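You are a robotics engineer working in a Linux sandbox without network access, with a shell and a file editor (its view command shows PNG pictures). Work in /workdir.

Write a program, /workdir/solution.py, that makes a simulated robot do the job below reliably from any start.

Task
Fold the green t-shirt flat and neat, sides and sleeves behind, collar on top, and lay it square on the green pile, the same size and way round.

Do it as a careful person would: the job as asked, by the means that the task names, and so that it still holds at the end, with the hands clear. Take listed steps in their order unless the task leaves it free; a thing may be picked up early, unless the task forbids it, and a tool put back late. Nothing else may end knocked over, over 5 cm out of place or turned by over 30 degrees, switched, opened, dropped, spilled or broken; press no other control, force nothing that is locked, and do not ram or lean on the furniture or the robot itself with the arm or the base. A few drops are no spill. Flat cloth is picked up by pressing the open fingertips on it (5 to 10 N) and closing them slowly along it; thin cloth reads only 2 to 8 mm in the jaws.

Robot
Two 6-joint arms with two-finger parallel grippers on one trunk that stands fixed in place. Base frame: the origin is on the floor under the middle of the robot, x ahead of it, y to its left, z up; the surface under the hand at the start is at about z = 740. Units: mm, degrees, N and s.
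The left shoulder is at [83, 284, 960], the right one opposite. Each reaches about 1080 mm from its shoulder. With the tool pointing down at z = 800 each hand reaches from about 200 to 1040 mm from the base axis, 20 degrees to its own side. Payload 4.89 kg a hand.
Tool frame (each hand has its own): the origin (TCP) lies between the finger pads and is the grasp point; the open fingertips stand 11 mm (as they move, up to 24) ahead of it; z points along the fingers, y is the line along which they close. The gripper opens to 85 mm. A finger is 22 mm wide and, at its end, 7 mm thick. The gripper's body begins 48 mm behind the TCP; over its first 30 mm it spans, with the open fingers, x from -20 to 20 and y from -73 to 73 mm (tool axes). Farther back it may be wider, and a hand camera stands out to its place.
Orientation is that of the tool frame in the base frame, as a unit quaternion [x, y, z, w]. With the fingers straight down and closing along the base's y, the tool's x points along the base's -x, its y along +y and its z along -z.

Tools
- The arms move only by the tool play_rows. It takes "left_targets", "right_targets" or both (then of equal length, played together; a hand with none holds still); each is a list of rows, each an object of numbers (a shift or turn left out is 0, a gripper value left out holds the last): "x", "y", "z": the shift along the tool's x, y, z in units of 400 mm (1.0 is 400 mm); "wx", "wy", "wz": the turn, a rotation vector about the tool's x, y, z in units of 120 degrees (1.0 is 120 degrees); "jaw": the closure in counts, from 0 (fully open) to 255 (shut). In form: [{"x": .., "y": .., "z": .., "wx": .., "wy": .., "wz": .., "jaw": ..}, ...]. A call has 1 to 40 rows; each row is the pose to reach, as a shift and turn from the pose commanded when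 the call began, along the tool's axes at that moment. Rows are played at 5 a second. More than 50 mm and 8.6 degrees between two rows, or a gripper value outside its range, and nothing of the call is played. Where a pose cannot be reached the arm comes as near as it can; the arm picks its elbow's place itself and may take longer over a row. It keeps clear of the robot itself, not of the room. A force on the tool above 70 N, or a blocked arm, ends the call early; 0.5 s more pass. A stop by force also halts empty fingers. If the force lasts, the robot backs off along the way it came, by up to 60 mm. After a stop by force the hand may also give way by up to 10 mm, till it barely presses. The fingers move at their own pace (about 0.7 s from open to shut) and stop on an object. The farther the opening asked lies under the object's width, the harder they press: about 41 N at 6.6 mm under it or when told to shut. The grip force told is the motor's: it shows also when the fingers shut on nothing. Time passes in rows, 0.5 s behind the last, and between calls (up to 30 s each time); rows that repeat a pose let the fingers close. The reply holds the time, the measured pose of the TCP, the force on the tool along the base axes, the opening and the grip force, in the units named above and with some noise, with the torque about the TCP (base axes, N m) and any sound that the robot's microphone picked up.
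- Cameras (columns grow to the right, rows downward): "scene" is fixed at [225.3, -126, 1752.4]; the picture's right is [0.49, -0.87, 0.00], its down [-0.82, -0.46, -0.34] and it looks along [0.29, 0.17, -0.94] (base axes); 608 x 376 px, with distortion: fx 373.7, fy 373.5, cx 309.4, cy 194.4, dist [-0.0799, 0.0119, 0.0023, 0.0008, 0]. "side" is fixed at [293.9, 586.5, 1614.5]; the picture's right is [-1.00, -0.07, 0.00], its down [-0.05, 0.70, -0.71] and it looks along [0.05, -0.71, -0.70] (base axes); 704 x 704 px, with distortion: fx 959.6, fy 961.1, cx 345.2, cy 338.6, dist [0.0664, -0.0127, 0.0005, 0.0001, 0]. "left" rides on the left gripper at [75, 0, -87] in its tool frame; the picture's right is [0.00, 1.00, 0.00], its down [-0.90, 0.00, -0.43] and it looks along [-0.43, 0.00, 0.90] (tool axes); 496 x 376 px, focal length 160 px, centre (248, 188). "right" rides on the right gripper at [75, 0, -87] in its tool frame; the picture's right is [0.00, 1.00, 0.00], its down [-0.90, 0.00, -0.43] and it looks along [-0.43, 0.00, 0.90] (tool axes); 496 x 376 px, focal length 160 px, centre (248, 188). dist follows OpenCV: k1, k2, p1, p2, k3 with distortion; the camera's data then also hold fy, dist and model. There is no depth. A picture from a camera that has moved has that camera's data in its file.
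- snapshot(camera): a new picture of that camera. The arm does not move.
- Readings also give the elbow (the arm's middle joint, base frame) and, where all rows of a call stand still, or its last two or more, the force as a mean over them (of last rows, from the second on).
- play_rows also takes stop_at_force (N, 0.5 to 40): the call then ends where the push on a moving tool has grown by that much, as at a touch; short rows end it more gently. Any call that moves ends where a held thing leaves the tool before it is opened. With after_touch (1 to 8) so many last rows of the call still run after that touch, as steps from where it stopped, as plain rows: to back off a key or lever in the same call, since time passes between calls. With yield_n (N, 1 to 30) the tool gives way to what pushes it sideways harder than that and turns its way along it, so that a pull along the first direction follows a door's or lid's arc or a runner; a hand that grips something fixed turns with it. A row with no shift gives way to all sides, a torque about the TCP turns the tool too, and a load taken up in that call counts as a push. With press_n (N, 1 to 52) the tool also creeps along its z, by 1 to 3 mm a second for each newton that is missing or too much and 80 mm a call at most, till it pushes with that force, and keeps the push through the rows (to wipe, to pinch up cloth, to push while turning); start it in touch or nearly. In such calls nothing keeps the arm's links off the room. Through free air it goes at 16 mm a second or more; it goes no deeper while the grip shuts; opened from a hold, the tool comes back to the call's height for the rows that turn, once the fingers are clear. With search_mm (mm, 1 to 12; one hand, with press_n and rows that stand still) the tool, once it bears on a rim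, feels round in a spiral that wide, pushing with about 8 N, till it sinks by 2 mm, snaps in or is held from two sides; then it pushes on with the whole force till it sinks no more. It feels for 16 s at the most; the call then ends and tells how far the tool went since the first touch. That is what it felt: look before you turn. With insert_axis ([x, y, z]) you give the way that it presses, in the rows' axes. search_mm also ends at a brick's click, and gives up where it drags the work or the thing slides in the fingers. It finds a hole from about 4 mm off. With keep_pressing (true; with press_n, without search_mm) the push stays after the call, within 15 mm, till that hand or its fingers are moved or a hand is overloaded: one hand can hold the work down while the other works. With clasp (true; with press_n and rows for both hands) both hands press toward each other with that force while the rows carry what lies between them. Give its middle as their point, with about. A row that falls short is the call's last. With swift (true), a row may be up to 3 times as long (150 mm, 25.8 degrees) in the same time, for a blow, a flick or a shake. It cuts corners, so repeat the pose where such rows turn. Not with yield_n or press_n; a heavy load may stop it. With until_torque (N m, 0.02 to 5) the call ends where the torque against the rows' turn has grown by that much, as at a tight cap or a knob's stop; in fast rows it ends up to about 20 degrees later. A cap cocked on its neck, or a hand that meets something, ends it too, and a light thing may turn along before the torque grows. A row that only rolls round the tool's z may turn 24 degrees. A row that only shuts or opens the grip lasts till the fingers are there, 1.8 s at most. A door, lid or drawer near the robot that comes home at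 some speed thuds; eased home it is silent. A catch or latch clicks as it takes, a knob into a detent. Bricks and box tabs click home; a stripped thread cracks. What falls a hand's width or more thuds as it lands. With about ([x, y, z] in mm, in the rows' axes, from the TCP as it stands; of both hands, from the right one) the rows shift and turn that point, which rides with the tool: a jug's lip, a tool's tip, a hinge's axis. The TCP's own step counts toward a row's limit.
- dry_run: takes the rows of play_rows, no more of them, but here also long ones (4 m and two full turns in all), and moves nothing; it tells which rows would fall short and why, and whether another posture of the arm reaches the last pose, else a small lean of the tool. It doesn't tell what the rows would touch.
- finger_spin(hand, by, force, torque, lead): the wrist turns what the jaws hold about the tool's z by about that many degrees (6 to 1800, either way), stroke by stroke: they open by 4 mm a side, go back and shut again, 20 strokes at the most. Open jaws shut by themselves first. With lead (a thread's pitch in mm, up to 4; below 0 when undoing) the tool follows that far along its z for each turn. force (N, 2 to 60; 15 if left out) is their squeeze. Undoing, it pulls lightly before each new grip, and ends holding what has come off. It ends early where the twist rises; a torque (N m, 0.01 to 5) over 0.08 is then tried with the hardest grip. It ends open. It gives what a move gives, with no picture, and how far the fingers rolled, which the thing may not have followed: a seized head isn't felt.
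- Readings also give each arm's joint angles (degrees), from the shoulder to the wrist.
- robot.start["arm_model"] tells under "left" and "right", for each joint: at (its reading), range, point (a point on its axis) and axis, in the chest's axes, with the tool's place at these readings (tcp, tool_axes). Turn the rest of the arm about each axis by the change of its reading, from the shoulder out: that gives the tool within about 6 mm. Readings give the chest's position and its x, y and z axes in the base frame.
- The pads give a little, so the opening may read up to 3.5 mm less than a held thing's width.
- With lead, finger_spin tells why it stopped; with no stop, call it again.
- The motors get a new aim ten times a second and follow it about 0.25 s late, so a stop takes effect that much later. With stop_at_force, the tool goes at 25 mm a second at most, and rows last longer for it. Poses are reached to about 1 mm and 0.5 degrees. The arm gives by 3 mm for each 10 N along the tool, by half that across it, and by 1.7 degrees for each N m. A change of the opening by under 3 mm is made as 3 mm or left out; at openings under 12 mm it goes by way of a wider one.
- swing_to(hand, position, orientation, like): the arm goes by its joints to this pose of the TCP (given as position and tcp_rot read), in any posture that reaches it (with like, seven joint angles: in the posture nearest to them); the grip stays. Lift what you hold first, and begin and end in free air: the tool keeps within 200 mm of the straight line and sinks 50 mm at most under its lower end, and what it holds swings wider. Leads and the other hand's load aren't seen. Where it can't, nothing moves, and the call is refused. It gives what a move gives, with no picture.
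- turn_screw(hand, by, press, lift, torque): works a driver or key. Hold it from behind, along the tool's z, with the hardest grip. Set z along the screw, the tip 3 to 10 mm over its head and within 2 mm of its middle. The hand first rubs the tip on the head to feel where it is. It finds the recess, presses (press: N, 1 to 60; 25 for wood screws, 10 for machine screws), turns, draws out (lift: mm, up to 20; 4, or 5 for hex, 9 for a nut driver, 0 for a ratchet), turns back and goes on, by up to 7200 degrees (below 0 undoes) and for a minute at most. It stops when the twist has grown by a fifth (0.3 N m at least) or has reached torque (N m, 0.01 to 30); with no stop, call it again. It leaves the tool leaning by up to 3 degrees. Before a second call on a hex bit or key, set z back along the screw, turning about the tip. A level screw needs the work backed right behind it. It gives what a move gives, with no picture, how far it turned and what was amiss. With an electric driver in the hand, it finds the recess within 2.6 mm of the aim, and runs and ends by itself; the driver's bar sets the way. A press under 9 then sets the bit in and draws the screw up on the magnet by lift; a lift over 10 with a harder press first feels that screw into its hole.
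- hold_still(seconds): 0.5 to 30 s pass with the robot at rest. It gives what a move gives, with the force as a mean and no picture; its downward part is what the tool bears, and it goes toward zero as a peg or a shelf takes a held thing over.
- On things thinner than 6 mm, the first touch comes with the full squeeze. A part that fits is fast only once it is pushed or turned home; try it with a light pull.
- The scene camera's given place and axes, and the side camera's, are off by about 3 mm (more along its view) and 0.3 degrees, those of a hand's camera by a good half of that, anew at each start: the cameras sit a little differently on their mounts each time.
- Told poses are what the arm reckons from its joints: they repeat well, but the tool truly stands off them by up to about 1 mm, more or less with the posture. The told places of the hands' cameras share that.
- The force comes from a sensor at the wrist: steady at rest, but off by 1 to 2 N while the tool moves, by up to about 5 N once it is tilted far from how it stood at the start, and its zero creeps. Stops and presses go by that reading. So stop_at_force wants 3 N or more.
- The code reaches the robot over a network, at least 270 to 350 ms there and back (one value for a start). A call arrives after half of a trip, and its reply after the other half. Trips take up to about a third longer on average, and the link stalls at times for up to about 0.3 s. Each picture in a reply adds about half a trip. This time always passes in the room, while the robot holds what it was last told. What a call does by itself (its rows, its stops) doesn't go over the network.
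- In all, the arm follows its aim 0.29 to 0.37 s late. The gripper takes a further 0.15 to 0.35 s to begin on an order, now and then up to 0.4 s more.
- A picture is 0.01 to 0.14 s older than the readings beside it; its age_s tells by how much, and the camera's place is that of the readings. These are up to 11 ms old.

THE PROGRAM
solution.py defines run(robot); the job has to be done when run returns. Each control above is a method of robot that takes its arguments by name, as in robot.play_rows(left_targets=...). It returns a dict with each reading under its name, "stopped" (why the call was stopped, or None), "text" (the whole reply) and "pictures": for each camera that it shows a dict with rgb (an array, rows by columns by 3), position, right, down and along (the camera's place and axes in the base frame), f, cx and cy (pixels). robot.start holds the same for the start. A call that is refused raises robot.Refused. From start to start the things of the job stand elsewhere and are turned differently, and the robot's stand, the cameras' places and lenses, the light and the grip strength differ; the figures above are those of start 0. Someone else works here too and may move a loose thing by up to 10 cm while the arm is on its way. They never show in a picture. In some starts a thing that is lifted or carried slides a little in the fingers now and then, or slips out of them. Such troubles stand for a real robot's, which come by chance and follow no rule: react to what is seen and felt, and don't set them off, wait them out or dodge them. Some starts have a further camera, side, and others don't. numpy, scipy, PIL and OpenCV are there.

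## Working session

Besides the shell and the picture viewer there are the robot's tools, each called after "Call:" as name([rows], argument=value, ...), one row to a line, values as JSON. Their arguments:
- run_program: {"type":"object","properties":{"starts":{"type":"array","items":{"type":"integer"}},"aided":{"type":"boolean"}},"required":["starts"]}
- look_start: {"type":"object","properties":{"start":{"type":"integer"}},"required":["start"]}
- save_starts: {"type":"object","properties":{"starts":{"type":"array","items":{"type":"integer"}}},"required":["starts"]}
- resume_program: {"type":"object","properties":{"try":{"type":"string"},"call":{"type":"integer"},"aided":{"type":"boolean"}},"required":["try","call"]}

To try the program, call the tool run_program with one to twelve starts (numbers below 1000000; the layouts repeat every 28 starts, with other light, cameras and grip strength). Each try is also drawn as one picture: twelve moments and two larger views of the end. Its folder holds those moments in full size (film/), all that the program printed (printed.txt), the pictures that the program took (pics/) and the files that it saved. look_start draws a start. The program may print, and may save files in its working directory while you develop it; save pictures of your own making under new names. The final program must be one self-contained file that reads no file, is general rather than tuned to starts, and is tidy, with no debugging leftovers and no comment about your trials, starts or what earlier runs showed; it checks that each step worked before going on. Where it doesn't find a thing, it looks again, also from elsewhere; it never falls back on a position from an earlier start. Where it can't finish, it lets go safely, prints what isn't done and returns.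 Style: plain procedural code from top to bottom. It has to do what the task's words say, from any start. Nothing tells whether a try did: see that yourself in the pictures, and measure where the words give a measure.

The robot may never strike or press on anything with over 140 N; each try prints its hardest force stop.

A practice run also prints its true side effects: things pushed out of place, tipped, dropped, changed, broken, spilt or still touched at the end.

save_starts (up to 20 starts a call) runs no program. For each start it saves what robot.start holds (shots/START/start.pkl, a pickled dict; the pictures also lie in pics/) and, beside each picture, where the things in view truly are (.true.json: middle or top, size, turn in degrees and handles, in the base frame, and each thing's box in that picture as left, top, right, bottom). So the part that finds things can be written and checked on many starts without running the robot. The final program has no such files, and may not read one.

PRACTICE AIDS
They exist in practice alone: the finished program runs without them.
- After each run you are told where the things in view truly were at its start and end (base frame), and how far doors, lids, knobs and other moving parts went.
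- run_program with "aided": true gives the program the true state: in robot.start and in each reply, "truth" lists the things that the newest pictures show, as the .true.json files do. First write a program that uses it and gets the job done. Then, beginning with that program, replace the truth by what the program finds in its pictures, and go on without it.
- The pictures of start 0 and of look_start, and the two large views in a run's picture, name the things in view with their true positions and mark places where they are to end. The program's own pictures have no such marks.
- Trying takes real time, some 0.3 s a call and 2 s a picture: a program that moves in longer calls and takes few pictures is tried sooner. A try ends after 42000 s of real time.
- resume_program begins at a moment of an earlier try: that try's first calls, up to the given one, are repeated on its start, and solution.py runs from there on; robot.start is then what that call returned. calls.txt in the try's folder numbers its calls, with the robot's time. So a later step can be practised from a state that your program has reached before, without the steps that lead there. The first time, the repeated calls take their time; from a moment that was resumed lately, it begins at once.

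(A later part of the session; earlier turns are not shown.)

```bash
cd /workdir; sed -n 1,420p core.py
```

```text
"""Spread a crumpled t-shirt, fold it, and lay it square on the pile of folded ones.

Lengths are in mm and angles in degrees, in the robot's base frame.
"""
import itertools

import cv2
import numpy as np
from scipy.ndimage import binary_fill_holes, gaussian_filter1d, label
from scipy.spatial.transform import Rotation, Slerp

HANDS = ("left", "right")
SIDE = {"left": 1, "right": -1}
TABLE = 740.0                      # height of the table's top
TIP = 24.0                         # the shut fingertips stand this far ahead of the TCP
HEM, LENGTH = 350.0, 475.0         # rough width and length of the spread shirt
STATIONS = np.arange(45, 400, 50)  # distances from the hem at which the shirt's sides are checked
WOOD = np.array([155.0, 128.0, 92.0])  # the table's colour, to which each camera is balanced
UP = np.array([0.0, 0.0, 1.0])
DOWN = Rotation.from_quat([0, 1, 0, 0])

state = {}
VAR = {}


# ---------------------------------------------------------------- geometry

def xy(x, y):
    return np.array([x, y], float)


def at(point, z):
    return np.array([point[0], point[1], z], float)


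def norm(v):
    return np.linalg.norm(v, axis=-1)


def unit(v):
    return v / np.maximum(norm(v), 1e-9)[..., None]


def wrap(angle):
    return (angle + 180) % 360 - 180


def bearing(v):
    return np.degrees(np.arctan2(v[..., 1], v[..., 0]))


def toward(angle):
    return xy(np.cos(np.radians(angle)), np.sin(np.radians(angle)))


def left_of(v):
    return xy(-v[1], v[0])


def in_frame(points, origin, ahead):
    """How far the points lie ahead of the origin, and how far to its left."""
    return (points - origin) @ ahead, (points - origin) @ left_of(ahead)


# ---------------------------------------------------------------- a model of the arms

# Each link is a row of six beads: post, upper arm, elbow, forearm, two wrist links, gripper, knuckles, fingers, camera.
RADII = np.repeat([68, 76, 66, 46, 44, 44, 44, 24, 18, 24], 6)
# The robot keeps a hand farther from the other arm's thick links than from the rest of it.
SHY = np.outer(np.arange(60) < 18, np.arange(60) >= 36)
SPACING = (RADII[:, None] + RADII + 20 * (SHY | SHY.T)).astype(np.float32)
# Ways to hold the tool, as (turn, direction of lean, lean). In the level ones both fingertips touch the table.
FREE = np.array([(turn, way, lean) for turn in (0, -30, 30, -60, 60) for lean in (0, 7, 14, 22, 30, 40, 50, 62, 76, 90)
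                 for way in (range(-180, 180, 45) if lean else [0])], float)
LEVEL = np.array([(turn, 0, lean) for turn in range(-75, 76, 15) for lean in range(-52, 53, 4)], float)


def heading(hand, p):
    """The direction of the arm's plane when its wrist is over p."""
    dx, dy = p[..., 0] - 60, p[..., 1] - 420 * SIDE[hand]
    return np.degrees(np.arctan2(dy, dx) + SIDE[hand] * np.arcsin(134 / np.maximum(np.hypot(dx, dy), 140)))


def arm(hand, p, rot):
    """For tool poses: beads along the links, the room left to limits and furniture, and the last joint's angle."""
    p = np.atleast_2d(p)
    x, y, z = rot.as_matrix().reshape(-1, 3, 3).transpose(2, 0, 1)
    wrist2 = p - 242 * z
    a = np.radians(heading(hand, wrist2))
    out = np.stack([np.cos(a), np.sin(a), 0 * a], -1)
    across = np.cross(UP, out)
    inward = -SIDE[hand] * across
    link = unit(np.cross(z, across))
    wrist1 = wrist2 - 100 * link
    base = np.array([60, 420 * SIDE[hand], 960]) + 0 * p
    radius, rise = ((wrist1 - base) * out).sum(1), wrist1[:, 2] - 960
    reach = np.hypot(radius, rise)
    c = np.clip(reach, 60, 816)
    a = np.arctan2(rise, radius) + np.arccos(np.clip((425 ** 2 + c * c - 392 ** 2) / (850 * c), -1, 1))
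    elbow = base + 425 * (np.cos(a)[:, None] * out + np.sin(a)[:, None] * UP)
    fore = base + radius[:, None] * out + rise[:, None] * UP
    links = [(base - 170 * UP, base + 20 * UP), (base + 138 * inward, elbow + 138 * inward),
             (elbow + 150 * inward, elbow), (elbow, fore), (fore - 15 * inward, wrist1), (wrist1 - 20 * link, wrist2),
             (wrist2 - 20 * z, p - 75 * z), (p - 55 * z - 45 * y, p - 55 * z + 45 * y), (p - 55 * z, p + 15 * z),
             (p - 100 * z, p - 90 * z + 78 * x)]
    beads = np.stack([s + (e - s) * t for s, e in links for t in np.linspace(0, 1, 6)], 1)
    roll = np.degrees(np.arctan2((x * np.cross(z, link)).sum(1), -(x * link).sum(1)))
    itself = (norm(beads[:, 24:, None] - beads[:, None, :12]) - RADII[24:, None] - RADII[:12]).min((1, 2))
    trunk = (np.maximum(beads[:, 24:, 0] - 175, beads[:, 24:, 2] - 805) - RADII[24:]).min(1)
    wall = (state["table"]["far"] - beads[..., 0] - RADII).min(1)
    height = beads[..., 2] - RADII - TABLE
    room = np.min([798 - reach, radius - 170, (168 - abs(roll)) * 3, itself - 10, trunk - 15, wall - 20,
                   height[:, 12:42].min(1) - 15, height[:, -1] - 8, (norm(np.cross(z, across)) - 0.35) * 200], 0)
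    return beads, room, roll


def roll_of(hand, pose):
    return arm(hand, *pose)[2][0]


def gap(left, right):
    """The least distance between the two arms, from their beads."""
    a, b = left.astype(np.float32), right.astype(np.float32)
    square = (a * a).sum(-1)[..., :, None] + (b * b).sum(-1)[..., None, :] - 2 * a @ np.swapaxes(b, -1, -2)
    return (np.sqrt(np.maximum(square, 0)) - SPACING).min((-1, -2))


def stances(hand, tip, yaw, level=False):
    """Tool poses with the fingertips at tip that close along about yaw + 90, and what each of them costs."""
    plane = heading(hand, tip)
    turn, way, lean = (LEVEL if level else FREE).T
    yaw = plane + np.clip(yaw - plane, -165, 165) + turn
    way = yaw if level else plane + way
    rot = Rotation.from_euler("ZYZ", np.c_[way, -lean, yaw - way], degrees=True) * DOWN
    z = rot.apply(UP)
    p = tip - TIP * z + np.outer(11 * norm(z[:, :2]), UP)
    beads, room, _ = arm(hand, p, rot)
    cost = abs(turn) / 12 + abs(lean) / 8 + np.maximum(-room, 0) + 100 * (abs(yaw - plane) > 166)
    best = np.argsort(cost + 4 * level)[:180]
    return dict(p=p[best], rot=rot[best], z=z[best], beads=beads[best], turn=turn[best],
                cost=cost[best] * (3 if level else 1))


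def cheapest_path(steps, other):
    """One stance for each step, changing smoothly and clear of the other arm's beads. Returns their numbers and the cost."""
    total, trail = 0, []
    for i, step in enumerate(steps):
        if i:
            last = steps[i - 1]
            both = total + 16 * (1 - step["z"] @ last["z"].T) + abs(step["turn"][:, None] - last["turn"]) / 20
            trail.append(both.argmin(1))
            total = both.min(1)
        total = total + step["cost"] + (np.maximum(32 - gap(step["beads"], other[i]), 0) / 2 if other else 0)
    picks = [total.argmin()]
    for back in trail[::-1]:
        picks.append(back[picks[-1]])
    return picks[::-1], total.min()


def plan(ways, holding=()):
    """Tool poses for ways of (fingertip point, closing direction). A way begins with a pinch unless the hand is holding.

    Returns for each hand the poses that lead to each point of its way, and the least room that the arms have there.
    There are no poses where the arms would meet.
    """
    lengths = np.max([norm(np.diff([w[0] for w in way], axis=0)) for way in ways.values()], 0)
    counts = np.r_[1, np.maximum(np.ceil(lengths / 90), 1)].astype(int)
    times = np.cumsum(np.repeat(1 / counts, counts)) - 1
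    choices = []
    for hand, way in ways.items():
        dense = np.stack([np.interp(times, range(len(way)), c) for c in np.array([[*p, a - 90] for p, a in way]).T], -1)
        points, yaws = dense[:, :3], dense[:, 3]
        rolls = yaws - heading(hand, points)
        halves = sorted(range(-5, 6), key=lambda k: abs(rolls + 180 * k).max())[:2]
        if hand in holding:
            halves = [round((roll_of(hand, state["pose"][hand]) - rolls[0]) / 180)]
        choices.append([])
        for k in halves:
            first = stances(hand, points[0], yaws[0] + 180 * k, hand not in holding)
            turn = 0 if hand in holding else first["turn"][0]
            twist = abs(rolls + 180 * k + turn)
            if not choices[-1] or twist.max() < 195:
                steps = [stances(hand, p, a + 180 * k + turn) for p, a in zip(points[1:], yaws[1:])]
                choices[-1].append(([dict(first, turn=first["turn"] - turn)] + steps, np.maximum(twist - 165, 0).sum() / 8 + twist.mean() / 100))
    best = None
    for combination in itertools.product(*choices):
        steps, picks, costs, other = {hand: c[0] for hand, c in zip(ways, combination)}, {}, {}, None
        for hand in list(ways) * len(ways):
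            picks[hand], costs[hand] = cheapest_path(steps[hand], other)
            other = [step["beads"][i] for step, i in zip(steps[hand], picks[hand])]
        total = sum(costs.values()) + sum(c[1] for c in combination)
        if best is None or total < best[0]:
            best = total, {hand: [(step["p"][i], step["rot"][i]) for step, i in zip(steps[hand], picks[hand])] for hand in ways}
    poses = {hand: [raised(hand, pose, 0) for pose in way] for hand, way in best[1].items()}
    between = clearance(poses)[1]
    if between < -10:
        return None, -np.inf
    legs = {hand: [way[end - count:end] for count, end in zip(counts, np.cumsum(counts))] for hand, way in poses.items()}
    return legs, min(clearance(best[1])[0], between)


def clearance(ways):
    """The least room that the arms have along their poses: to their limits, and to each other. Below 0 they get stuck."""
    arms = [arm(hand, np.array([q[0] for q in way]), Rotation.concatenate([q[1] for q in way])) for hand, way in ways.items()]
    return min(a[1].min() for a in arms) + 18, gap(arms[0][0], arms[1][0]).min() - 8 if len(arms) == 2 else np.inf


def raised(hand, pose, rise):
    """The pose that much higher, and as much nearer to the shoulder as the arm then needs."""
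    back = at(-toward(heading(hand, pose[0])), 0)
    places = pose[0] + rise * UP + np.outer(np.arange(0, 0.8 * rise + 60, 6), back)
    room = arm(hand, places, Rotation.concatenate([pose[1]] * len(places)))[1]
    return places[np.argmax(np.minimum(room, -8) - np.arange(len(places)))], pose[1]


def rest_pose(hand):
    return np.array([470.0, 470.0 * SIDE[hand], 1080.0]), DOWN


def viewpoint(hand, point, height, yaw):
    """A tool pose from which the hand's camera looks down on the point from that height."""
    place, ray = state["camera"][hand]
    plane = heading(hand, point)
    turn, way, lean = FREE.T
    rot = Rotation.from_euler("ZYZ", np.c_[plane + way, -lean, yaw + turn - plane - way], degrees=True) * DOWN
    rot = rot * Rotation.align_vectors([UP], [ray])[0]
    p = point - rot.apply(place + height * ray)
    i = np.argmin(abs(turn) / 30 + lean / 8 + np.maximum(-arm(hand, p, rot)[1], 0))
    return p[i], rot[i]


# ---------------------------------------------------------------- moving

def measured(hand):
    reading = state["reading"]
    return np.array(reading[hand + "_position"], float), Rotation.from_quat(reading[hand + "_tcp_rot"])


def fingertips(hand):
    p, rot = state["pose"][hand]
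    return p + TIP * rot.apply(UP)


def holds(hand):
    return 0.8 < state["reading"][hand + "_opening"] < 22


def shifted(pose, shift):
    return pose[0] + shift, pose[1]


def play(tracks, openings=None, **options):
    """Play a pose a row for each hand. Returns whether the rows ran to their end."""
    def row(origin, pose, opening):
        shift = origin[1].inv().apply(pose[0] - origin[0]) / 400
        turn = (origin[1].inv() * pose[1]).as_rotvec(degrees=True) / 120
        values = dict(zip(("x", "y", "z", "wx", "wy", "wz"), map(float, [*shift, *turn])))
        if opening is not None:
            values["jaw"] = float(np.interp(opening, [0, 14, 29.5, 49.2, 72.4, 85], [255, 200, 160, 107, 40, 0]))
        return values

    count = max(map(len, tracks.values()))
    openings = np.broadcast_to(openings, count)
    for start in range(0, count, 40):
        part = slice(start, start + 40)
        rows = {hand + "_targets": [row(state["pose"][hand], *step) for step in zip(track[part], openings[part])]
                for hand, track in tracks.items()}
        state["reading"] = state["robot"].play_rows(**rows, **options)
        arrived = not state["reading"]["stopped"]
        for hand, track in tracks.items():
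            (p, rot), (aim, aimed) = measured(hand), track[part][-1]
            force = np.array(state["reading"][hand + "_ft_force"])
            loaded = norm(force) > 4
            off = np.degrees((rot.inv() * aimed).magnitude())
            state["pose"][hand] = p - 0.3 * force * loaded, rot if off > (3 if loaded else 0.7) else aimed
            arrived = arrived and (norm(p - aim) < 12 or "press_n" in options)
        if not arrived:
            return False
    return True


def unwound(hand, start, end):
    """Poses from start to end such that the last joint does not pass its stop."""
    a, b = roll_of(hand, start), roll_of(hand, end)
    def spin(angle):
        return Rotation.from_euler("z", angle, degrees=True)
    lean = Slerp([0, 1], Rotation.concatenate([start[1] * spin(a), end[1] * spin(b)]))
    steps = np.linspace(0, 1, int(abs(b - a) // 50) + 2)[1:]
    return [(start[0] + (end[0] - start[0]) * t, lean(t) * spin(-a - (b - a) * t)) for t in steps]


def paced(ways, step):
    """Rows of at most that length through the poses of each hand, which the hands pass together."""
    keys = {}
    for hand, way in ways.items():
        times, poses = [0.0], [state["pose"][hand]]
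        for i, pose in enumerate(way):
            more = unwound(hand, poses[-1], pose)
            poses += more
            times += list(i + np.arange(1, len(more) + 1) / len(more))
        keys[hand] = times, np.array([q[0] for q in poses]), Slerp(times, Rotation.concatenate([q[1] for q in poses]))

    def sample(hand, t):
        times, points, turns = keys[hand]
        return np.stack([np.interp(t, times, c) for c in points.T], -1), turns(t)

    times = np.unique(np.round(np.concatenate([k[0] for k in keys.values()]), 9))
    rows = np.full(len(times) - 1, 1e-3)
    for hand in ways:
        p, rot = sample(hand, times)
        turned = np.degrees((rot[:-1].inv() * rot[1:]).magnitude())
        rows = np.max([rows, norm(np.diff(p, axis=0)) / step, turned / (8.2 * max(step / 48, 1))], 0)
    rows = np.r_[0, np.cumsum(rows)]
    for count in itertools.count(1):
        ramp = np.arange(1, count + 1)
        speed = np.minimum(1, np.minimum(ramp, ramp[::-1]) / 2.5)
        if speed.sum() >= rows[-1]:
            break
    times = np.interp(np.cumsum(speed) / speed.sum() * rows[-1], rows, times)
    return {hand: list(zip(*sample(hand, times))) for hand in ways}


def move(ways, step=48, opening=None, **options):
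    tracks = paced(ways, step)
    if step > 50:
        tracks = {hand: track + track[-1:] for hand, track in tracks.items()}
        options["swift"] = True
    return play(tracks, opening, **options)


def travel(goals, opening=None):
    """Bring empty hands to poses, high over the cloth, and one after the other where they would meet."""
    def high(hand, pose):
        return raised(hand, pose, max(0, TABLE + 170 - pose[0][2]))

    over, rest = {hand: high(hand, goals[hand]) for hand in goals}, {hand: rest_pose(hand) for hand in goals}
    for attempt in range(3):
        least = min(-10, clearance({hand: [state["pose"][hand]] for hand in HANDS})[1] - 5)
        stay = {hand: high(hand, state["pose"][hand]) for hand in goals}
        routes = [[]] + [[wait | {lead: over[lead]}] for wait in (stay, rest) for lead in goals] if attempt == 0 else []
        routes += [[rest]] + [[stay | {first: rest[first]}, rest, rest | {lead: over[lead]}] for first in goals for lead in goals]
        best = None
        for route in routes:
            ways = {hand: [poses[hand] for poses in [stay, *route, over, goals]] for hand in goals}
            tracks = {hand: [state["pose"][hand]] for hand in HANDS} | paced(ways, 60)
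            room, between = clearance({hand: track[2:] or track[-1:] for hand, track in tracks.items()})
            score = min(room, between, 12)
            if between > least and (best is None or score > best[0] + 3):
                best = score, ways
            if score == 12:
                break
        if best and move(best[1], 80 if attempt == 0 else 40, opening):
            return True
    return False


def let_go(hands=HANDS):
    play({hand: [state["pose"][hand]] for hand in hands}, 30)


def set_down():
    """Let go of what the hands still hold. What they hold high up is first lowered onto the table, away from the pile."""
    close = norm(fingertips("left") - fingertips("right")) < 450
    hands = [hand for hand in HANDS if holds(hand) or close]
    if any(holds(hand) and fingertips(hand)[2] > TABLE + 120 for hand in hands):
        tips = np.array([fingertips(hand) for hand in hands])
        aside = at(work_place() + xy(-50, 170) - tips[:, :2].mean(0), 0)
        for shift in (aside, min(0, TABLE + 110 - tips[:, 2].min()) * UP):
            move({hand: [raised(hand, shifted(state["pose"][hand], shift), 0)] for hand in hands})
    let_go()


def bite():
    """How much deeper than 14 mm a pinch takes the cloth: more after a miss."""
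    return 7 + 7 * min(state["misses"], 2)


def pinch(poses, view=None, inward=None, opening=45, force=7):
    """Press the open fingertips on the cloth and shut them, at the first pose of each hand.

    Given the way into the cloth, only the outer fingers move: they push its edge against the inner ones.
    Where the cloth no longer seems to lie as in the view, this is put off once, for a new look.
    """
    starts, sweeps = {}, {}
    for hand, way in poses.items():
        across = way[0][0][1].apply([0, 1, 0])
        sweeps[hand] = across * (0 if inward is None else np.sign(across[:2] @ inward) * (opening / 2 - 1.5))
        starts[hand] = shifted(way[0][0], -sweeps[hand])
    if not travel({hand: raised(hand, starts[hand], 55) for hand in poses}, opening):
        return False
    state["doubt"] = view is not None and not state["doubt"] and not still_there(view, next(iter(poses)))
    if state["doubt"]:
        return False
    move({hand: [starts[hand]] for hand in poses}, 25, stop_at_force=20)
    if inward is None:
        play({hand: [state["pose"][hand]] for hand in poses}, 0, press_n=force)
    else:
        shut = np.array([0.25, 0.5, 0.75, 1, 1, 1, 1])
        play({hand: [shifted(state["pose"][hand], sweeps[hand] * t) for t in np.r_[0, shut[:-1]]] for hand in poses},
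             opening * (1 - shut), press_n=force)
    held = all(map(holds, poses))
    state["misses"] = 0 if held else state["misses"] + 1
    if not held:
        let_go(poses)
    return held


def carry(poses, start=1, end=None, step=48):
    """Move hands that hold cloth through their poses. Returns whether they got there and still hold it."""
    ways = {hand: sum(way[start:end], []) for hand, way in poses.items()}
    for pace in (step, 20):
        if move(ways, pace):
            break
        off = sum(norm([q[0] for q in way] - state["pose"][hand][0]) for hand, way in ways.items())
        ways = {hand: way[min(np.argmin(off) + 1, len(way) - 1):] for hand, way in ways.items()}
    return all(holds(hand) and norm(state["pose"][hand][0] - way[-1][0]) < 45 for hand, way in ways.items())


def lay_down(poses, start, step):
    """Carry the cloth on, and open the fingers on the way to the last poses, so that they smooth down what they held."""
```

```bash
cd /workdir; sed -n 420,800p core.py
```

```text
    """Carry the cloth on, and open the fingers on the way to the last poses, so that they smooth down what they held."""
    if not carry(poses, start, -1, step):
        set_down()
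        return False
    ends = {}
    for hand, way in poses.items():                # fingers that lean would drag the cloth along, so they go less far
        p, (end, rot) = way[-2][-1][0], way[-1][-1]
        ends[hand] = [(p + (end - p) * rot.apply(UP)[2] ** 2, rot)]
    tracks = paced(ends, 13)
    play({hand: [state["pose"][hand]] + track for hand, track in tracks.items()}, 30)
    return True


# ---------------------------------------------------------------- seeing

PIXEL = 2.0
GRID = np.stack(np.meshgrid(1400 - PIXEL * np.arange(660), 950 - PIXEL * np.arange(1000), indexing="ij"), -1).astype(np.float32)


def to_pixels(points):
    return (GRID[0, 0] - points)[..., ::-1] / PIXEL


def project(picture, points):
    """Columns and rows at which the picture shows the points."""
    d = points - np.asarray(picture["position"], np.float32)
    x, y, z = [d @ np.asarray(picture[axis], np.float32) for axis in ("right", "down", "along")]
    x, y = x / np.maximum(z, 1e-3), y / np.maximum(z, 1e-3)
    if "dist" in picture:
        k1, k2, p1, p2, k3 = map(float, picture["dist"])
        r2 = np.minimum(x * x + y * y, 2)
        k = 1 + r2 * (k1 + r2 * (k2 + r2 * k3))
        x, y = x * k + 2 * p1 * x * y + p2 * (r2 + 2 * x * x), y * k + p1 * (r2 + 2 * y * y) + 2 * p2 * x * y
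    return picture["cx"] + picture["f"] * x, picture["cy"] + picture.get("fy", picture["f"]) * y


def look(hand, picture=None):
    """A picture from the hand's camera, cut off above the fingers. Notes where the camera sits on the hand."""
    picture = dict(picture or state["robot"].snapshot(camera=hand)["pictures"][hand], name=hand)
    p, rot = measured(hand)
    rows = int(project(picture, p + rot.apply([14, 0, 27]))[1])
    picture["whole"], picture["rgb"] = picture["rgb"], picture["rgb"][:rows]
    middle = np.tan(np.arctan((np.array([0, rows]) - picture["cy"]) / picture["f"]).mean())
    ray = unit(picture["along"] + middle * np.array(picture["down"]))
    state["camera"][hand] = rot.inv().apply(picture["position"] - p), rot.inv().apply(ray)
    return picture


def sample(picture, points):
    """The picture's colours at a grid of points, and where it shows them."""
    cols, rows = [np.clip(c, -9, 9999).astype(np.float32) for c in project(picture, points)]
    height, width = picture["rgb"].shape[:2]
    seen = (cols > 1) & (cols < width - 2) & (rows > 1) & (rows < height - 2)
    return cv2.remap(picture["rgb"].astype(np.float32), cols, rows, cv2.INTER_CUBIC), seen


def woodlike(image):
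    r, g, b = np.moveaxis(image, -1, 0)
    return (r > 0.97 * g) & (r > 1.3 * b) & (g > 1.1 * b) & (r > 45)


def on_table(margin=6):
    t, x, y = state["table"], GRID[..., 0], GRID[..., 1]
    return (x > t["near"] + margin) & (x < t["far"] - margin) & (y < t["left"] - margin) & (y > t["right"] + margin)


def overhead(pictures, z=TABLE + 4):
    """The pictures drawn onto the level plane at height z, with masks of what they show there."""
    points = np.dstack([GRID, np.full(GRID.shape[:2], z, np.float32)])
    image, best = np.zeros_like(points), np.full(GRID.shape[:2], np.inf)
    for picture in pictures:
        colours, seen = sample(picture, points)
        wood = colours[seen & on_table() & woodlike(colours)]
        if len(wood) > 5000:
            state["balance"][picture["name"]] = WOOD / np.median(wood, 0)
        d = points - np.asarray(picture["position"], np.float32)
        cost = norm(d) / picture["f"] + 3 * norm(d[..., :2]) / abs(d[..., 2])
        take = seen & (cost < best)
        image[take], best[take] = colours[take] * state["balance"].get(picture["name"], 1), cost[take]
    r, g, b = np.moveaxis(cv2.GaussianBlur(image, (0, 0), 0.7), -1, 0)
    green = (r < 0.97 * g) & (g > 1.15 * b) & (g > 20)
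    flame = (r > 2.6 * b) & (r > 1.2 * g) & (r > 110)
    white = (b > 0.8 * r) & (b > 140) & on_table()
    cloth = cv2.morphologyEx((green | flame | white).astype(np.uint8), cv2.MORPH_CLOSE, disc(5)) > 0
    return dict(image=image, seen=np.isfinite(best), green=green, flame=flame, white=white, wood=woodlike(image), z=z,
                cloth=binary_fill_holes(cloth & on_table(-8)), eyes=[np.array(p["position"]) for p in pictures])


def disc(radius):
    size = 2 * round(radius / PIXEL) + 1
    return cv2.getStructuringElement(cv2.MORPH_ELLIPSE, (size, size))


def blobs(mask, radius=3, least=4000):
    """The parts of a mask that a disc fits into, the largest first."""
    mask = cv2.morphologyEx(mask.astype(np.uint8), cv2.MORPH_OPEN, disc(radius))
    _, labels, stats, _ = cv2.connectedComponentsWithStats(mask, connectivity=4)
    return [labels == i for i in np.argsort(-stats[:, 4]) if i and stats[i, 4] * PIXEL ** 2 > least]


def outline(mask):
    """Points every 2 mm round a blob, with the blob on their left."""
    contour = max(cv2.findContours(mask.astype(np.uint8), cv2.RETR_EXTERNAL, cv2.CHAIN_APPROX_NONE)[0], key=len)[:, 0]
    points = gaussian_filter1d(GRID[contour[:, 1], contour[:, 0]].astype(float), 1.5, axis=0, mode="wrap")
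    if cv2.contourArea(points.astype(np.float32), oriented=True) < 0:
        points = points[::-1]
    run = np.r_[0, np.cumsum(norm(np.diff(points, axis=0)))]
    points = np.stack([np.interp(np.arange(0, run[-1], 2), run, c) for c in points.T], -1)
    ahead = unit(np.roll(points, -2, 0) - np.roll(points, 2, 0))
    return points + ahead[:, ::-1] * [1, -1] * PIXEL / 2


def survey(centre, height, z):
    """Look down on the table round the centre with both hands."""
    travel({hand: viewpoint(hand, at(centre + xy(0, SIDE[hand] * 0.45 * height), z), height, 90 * SIDE[hand]) for hand in HANDS})
    return overhead([look(hand) for hand in HANDS], z)


def still_there(view, hand):
    """Whether the cloth under the hand lies as it did in the view."""
    picture = look(hand)
    now = overhead([dict(picture, rgb=picture["whole"])], view["z"])
    near = (norm(GRID - fingertips(hand)[:2]) < 70) & now["seen"] & view["seen"]
    gone = now["wood"] & ~now["cloth"] & (cv2.erode(view["cloth"].astype(np.uint8), disc(14)) > 0)
    come = now["green"] & (cv2.dilate(view["cloth"].astype(np.uint8), disc(35)) == 0)
    return (near & (gone | come)).sum() * PIXEL ** 2 < 500


def scan(x, lengthwise):
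    """Look over the table from high up, along its length or across it."""
    travel({hand: viewpoint(hand, at((x, 280 * SIDE[hand]), TABLE), 620, 0 if lengthwise else 90 * SIDE[hand]) for hand in HANDS})
    return [look(hand) for hand in HANDS]


def table_extent(pictures, axis, band):
    """From where to where the table reaches along an axis, judged within a band of the other one. Else None."""
    view = overhead(pictures, TABLE)
    counted = view["seen"] & (GRID[..., 1 - axis] > band[0]) & (GRID[..., 1 - axis] < band[1])
    share = ((view["green"] | view["wood"]) & counted).sum(1 - axis) / (counted.sum(1 - axis) + 1)
    labels, count = label(share > 0.7)
    if count == 0:
        return None
    along = (GRID[:, 0, 0], GRID[0, :, 1])[axis][labels == 1 + np.argmax(np.bincount(labels)[1:])]
    return float(along.min()), float(along.max())


def find_table(x):
    """Note where the table's edges are, with a first look at that distance. Returns a view of the table, or None."""
    table = state["table"] = dict(near=100, far=1400, left=950, right=-1050)
    pictures = scan(x, False)
    depth = table_extent(pictures, 0, (-350, 350))
    if depth is None:
        return None
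    table["near"], table["far"] = depth
    pictures += scan(np.mean(depth) - 40, True)
    length = table_extent(pictures, 1, depth)
    if length is None:
        return None
    table["right"], table["left"] = length
    return overhead(pictures, TABLE + 20)


def facing(points, direction):
    """The way that the side of an outline faces, which faces in about that direction."""
    for _ in range(3):
        out, along = in_frame(points, (points.min(0) + points.max(0)) / 2, direction)
        side = (out > 0) & (abs(along) < 0.65 * abs(along).max())
        direction = toward(bearing(direction) - np.degrees(np.arctan(np.polyfit(along[side], out[side], 1)[0])))
    return direction


def rectangle(points, ahead):
    """The rectangle that an outline follows, turned as nearly as possible toward ahead."""
    ahead = left_of(unit(facing(points, -left_of(ahead)) - facing(points, left_of(ahead))))
    centre, distances = (points.min(0) + points.max(0)) / 2, []
    for direction in (ahead, left_of(ahead), -ahead, -left_of(ahead)):
        out, along = in_frame(points, centre, direction)
        distances.append(np.median(out[(out > 0) & (abs(along) < 0.6 * abs(along).max())]))
    front, left, back, right = distances
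    centre = centre + ahead * (front - back) / 2 + left_of(ahead) * (left - right) / 2
    return dict(centre=centre, ahead=ahead, length=front + back, width=left + right)


def logo(view, mask):
    """The middle of the flame within a mask and the direction in which it points, or None."""
    flames = blobs(view["flame"] & mask, 2, 400)
    if not flames:
        return None
    flame = GRID[flames[0]].mean(0)
    near, blue = mask & (norm(GRID - flame) < 115) & ~view["wood"], view["image"][..., 2]
    letters = GRID[near & (blue > 1.5 * np.median(blue[near]))]
    return (flame, unit(flame - letters.mean(0))) if len(letters) * PIXEL ** 2 > 1000 else None


def spot_pile(view):
    """The middle of the squarest piece of cloth that shows a logo, or None."""
    best = None
    for part in blobs(view["cloth"], 30, 25000):
        points = outline(part)
        centre, size, _ = cv2.minAreaRect(points.astype(np.float32))
        fill = area(points) / (size[0] * size[1])
        if fill > 0.82 and (view["flame"] & part).any() and (best is None or fill > best[0]):
            best = fill, np.array(centre)


def top_height(pictures, centre):
    """The height at which two pictures agree on the print round the centre."""
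    patch = np.stack(np.meshgrid(np.arange(-60, 61, 2), np.arange(-60, 61, 2)), -1) + centre
    heights, scores = np.arange(TABLE, TABLE + 150), []
    for z in heights:
        points = np.dstack([patch, np.full(patch.shape[:2], z)])
        a, b = [sample(picture, points)[0][..., 0].ravel() for picture in pictures]
        scores.append(np.corrcoef(a, b)[0, 1])
    return heights[np.nanargmax(scores)]


def look_at_pile(centre):
    """Two pictures from the right hand, the second from straight above the centre."""
    pictures = []
    for shift in (xy(0, 170), xy(0, 0)):
        travel({"left": rest_pose("left"), "right": viewpoint("right", at(centre + shift, TABLE + 40), 350, 0)})
        pictures.append(look("right"))
    return pictures


def measure_pile(centre):
    """Look at the pile from close by. Returns its rectangle, with ahead toward the collar, or None."""
    for _ in range(3):
        pictures = look_at_pile(centre)
        view = overhead(pictures[1:], TABLE + 40)
        parts = [part for part in blobs(view["cloth"], 20, 25000) if logo(view, part)]
        if not parts:
            return None
        part = min(parts, key=lambda part: norm(GRID[part].mean(0) - centre))
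        seen_at, flame = GRID[part].mean(0).astype(float), logo(view, part)[0]
        if norm(seen_at - centre) < 35:
            top = top_height(pictures, flame)
            view = overhead(pictures[1:], top - 10)
            part = min(blobs(view["cloth"], 20, 25000), key=lambda part: norm(GRID[part].mean(0) - centre))
            mark = logo(view, part)
            return mark and dict(rectangle(outline(part), mark[1]), top=top + 4, flame=mark[0])
        centre = seen_at
    return None


def find_pile():
    """Note where the table and the pile are. Returns a view of the table, or None."""
    for x in (560, 760, 400):
        view = find_table(x)
        centre = view and spot_pile(view)
        state["pile"] = None if centre is None else measure_pile(centre)
        if state["pile"]:
            return view
    return None


def follow_pile():
    """Measure the pile anew, as it may have been moved. A measure that the shirt spoils is passed over."""
    pile = measure_pile(state["pile"]["centre"])
    if pile and all(abs(pile[key] - state["pile"][key]) < 10 for key in ("length", "width", "top")):
        state["pile"] = pile


def pile_corners(margin=0):
    pile = state["pile"]
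    ahead, left = pile["ahead"] * (pile["length"] / 2 + margin), left_of(pile["ahead"]) * (pile["width"] / 2 + margin)
    return pile["centre"] + np.array([ahead + left, ahead - left, -ahead - left, -ahead + left])


def pile_shadow(view):
    """The part of a view that the pile fills."""
    foot, mask = pile_corners(16), np.zeros(GRID.shape[:2], np.uint8)
    eye = min(view["eyes"], key=lambda eye: norm(eye[:2] - state["pile"]["centre"]))
    top = eye[:2] + (foot - eye[:2]) * (eye[2] - view["z"]) / (eye[2] - state["pile"]["top"])
    cv2.fillConvexPoly(mask, cv2.convexHull(to_pixels(np.r_[foot, top]).astype(np.int32)), 1)
    return mask > 0


def shirt_in(view):
    """The mask of the shirt in a view, or None."""
    parts = blobs(view["cloth"] & ~pile_shadow(view))
    return parts[0] if parts else None


def find_shirt(centre, height=420, z=TABLE + 4):
    """Look for the shirt round the centre, then all over the table. Returns a view with its mask and outline, or None."""
    middle = (state["table"]["near"] + state["table"]["far"]) / 2 - 40
    found = None
    for _ in range(3):
        view = survey(centre, height, z)
        mask = shirt_in(view)
        if mask is None:
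            mask = shirt_in(overhead(scan(middle, False) + scan(middle, True)))
            if mask is None:
                break
        else:
            found = dict(view, shirt=mask, outline=outline(mask))
            if view["seen"][cv2.dilate(mask.astype(np.uint8), disc(8)) > 0].all():
                break
        centre, height = GRID[mask].mean(0).astype(float), 420
    return found


def area(points):
    return cv2.contourArea(points.astype(np.float32))


def lies_open(points):
    return area(points) > 0.76 * HEM * LENGTH


def tip_grip(points, i):
    """Where to pinch the tip at point i of an outline, and the direction into the cloth."""
    inward = unit(points[np.arange(i - 22, i + 23) % len(points)].mean(0) - points[i])
    ahead = points[(i + 22) % len(points)] - points[i - 22]
    inward = unit(inward + unit(left_of(ahead)))
    return points[i] + (7 + bite()) * inward, bearing(inward)


def find_hem(points):
    """The hem's corners in an outline, in the order of the outline, or None."""
    before, after = points - np.roll(points, 25, 0), np.roll(points, -25, 0) - points
    bend = wrap(bearing(after) - bearing(before))
    corners = [i for i in np.flatnonzero(bend > 50) if bend[i] == bend[np.arange(i - 20, i + 21) % len(points)].max()]
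    best, slack = None, 1.6 if lies_open(points) else 1
    for i, j in itertools.permutations(corners, 2):
        edge = points[np.arange(i, j if j > i else j + len(points)) % len(points)]
        along, width = unit(points[j] - points[i]), norm(points[j] - points[i])
        bulge = abs((edge - points[i]) @ left_of(along)).max()
        if not 0.75 * HEM < width < 1.1 * HEM or bulge > 25 * slack:
            continue
        sides = [points[(k + way * np.arange(20, 70)) % len(points)] - points[k] for k, way in ((i, -1), (j, 1))]
        slant = max(abs(wrap(bearing(side) - bearing(along) - 90)).max() for side in sides)
        flaw = slant + bulge + abs(width - HEM) / 5
        if slant < 28 * slack and (best is None or flaw < best[0]):
            best = flaw, points[i], points[j]
    return best and best[1:]


def collar_tips(points, origin, ahead):
    """The foremost points of an outline on either side of a middle line."""
    u, v = in_frame(points, origin, ahead)
    return np.array([points[np.argmax(np.where(abs(v * way - 60) < 45, u, 0))] for way in (1, -1)])


def fit_body(points, origin, ahead, width=None):
    """Fit a frame (the hem's middle and the way to the collar) to an outline, with the shirt's measures. Else None.

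    Given the spread shirt's width, the middle line is reckoned from a side that is still unfolded, if there is just one.
    """
    for _ in range(3):
        u, v = in_frame(points, origin, ahead)
        bands = [(u > 30) & (u < 130) & (v * way > 0) for way in (1, -1)] + [(u < 60) & (abs(v) < 70)]
        if not (0.9 * LENGTH < u.max() < 1.1 * LENGTH and all(band.any() for band in bands)):
            return None
        sides = [np.median(v[band]) for band in bands[:2]]
        collar = collar_tips(points, origin, ahead)
        middle = np.mean(sides)
        if width and abs(middle) > 20 and 0.62 * width < sides[0] - sides[1] < 0.87 * width:
            middle = sides[int(middle < 0)] - np.sign(middle) * width / 2
        waist = origin + ahead * 80 + left_of(ahead) * middle
        origin = origin + ahead * np.median(u[bands[2]])
        collar_shows = 72 < norm(collar[0] - collar[1]) < 130
        ahead = unit(collar.mean(0) - waist) if collar_shows or not width else ahead
        origin = waist + ahead * ((origin - waist) @ ahead)
    if not (collar_shows or width):
        return None
    return dict(origin=origin, ahead=ahead, length=(collar.mean(0) - origin) @ ahead, width=width or sides[0] - sides[1])


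def side_profile(points, body, way):
    """How far one side of an outline lies from the middle line, at each of the STATIONS."""
    u, v = in_frame(points, body["origin"], body["ahead"])
    return np.array([(way * v)[abs(u - station) < 25].max(initial=0) for station in STATIONS])


def measure_body(points):
    """The frame of a shirt that lies spread flat, or None."""
    hem = find_hem(points)
    body = hem and fit_body(points, (hem[0] + hem[1]) / 2, left_of(unit(hem[1] - hem[0])))
```

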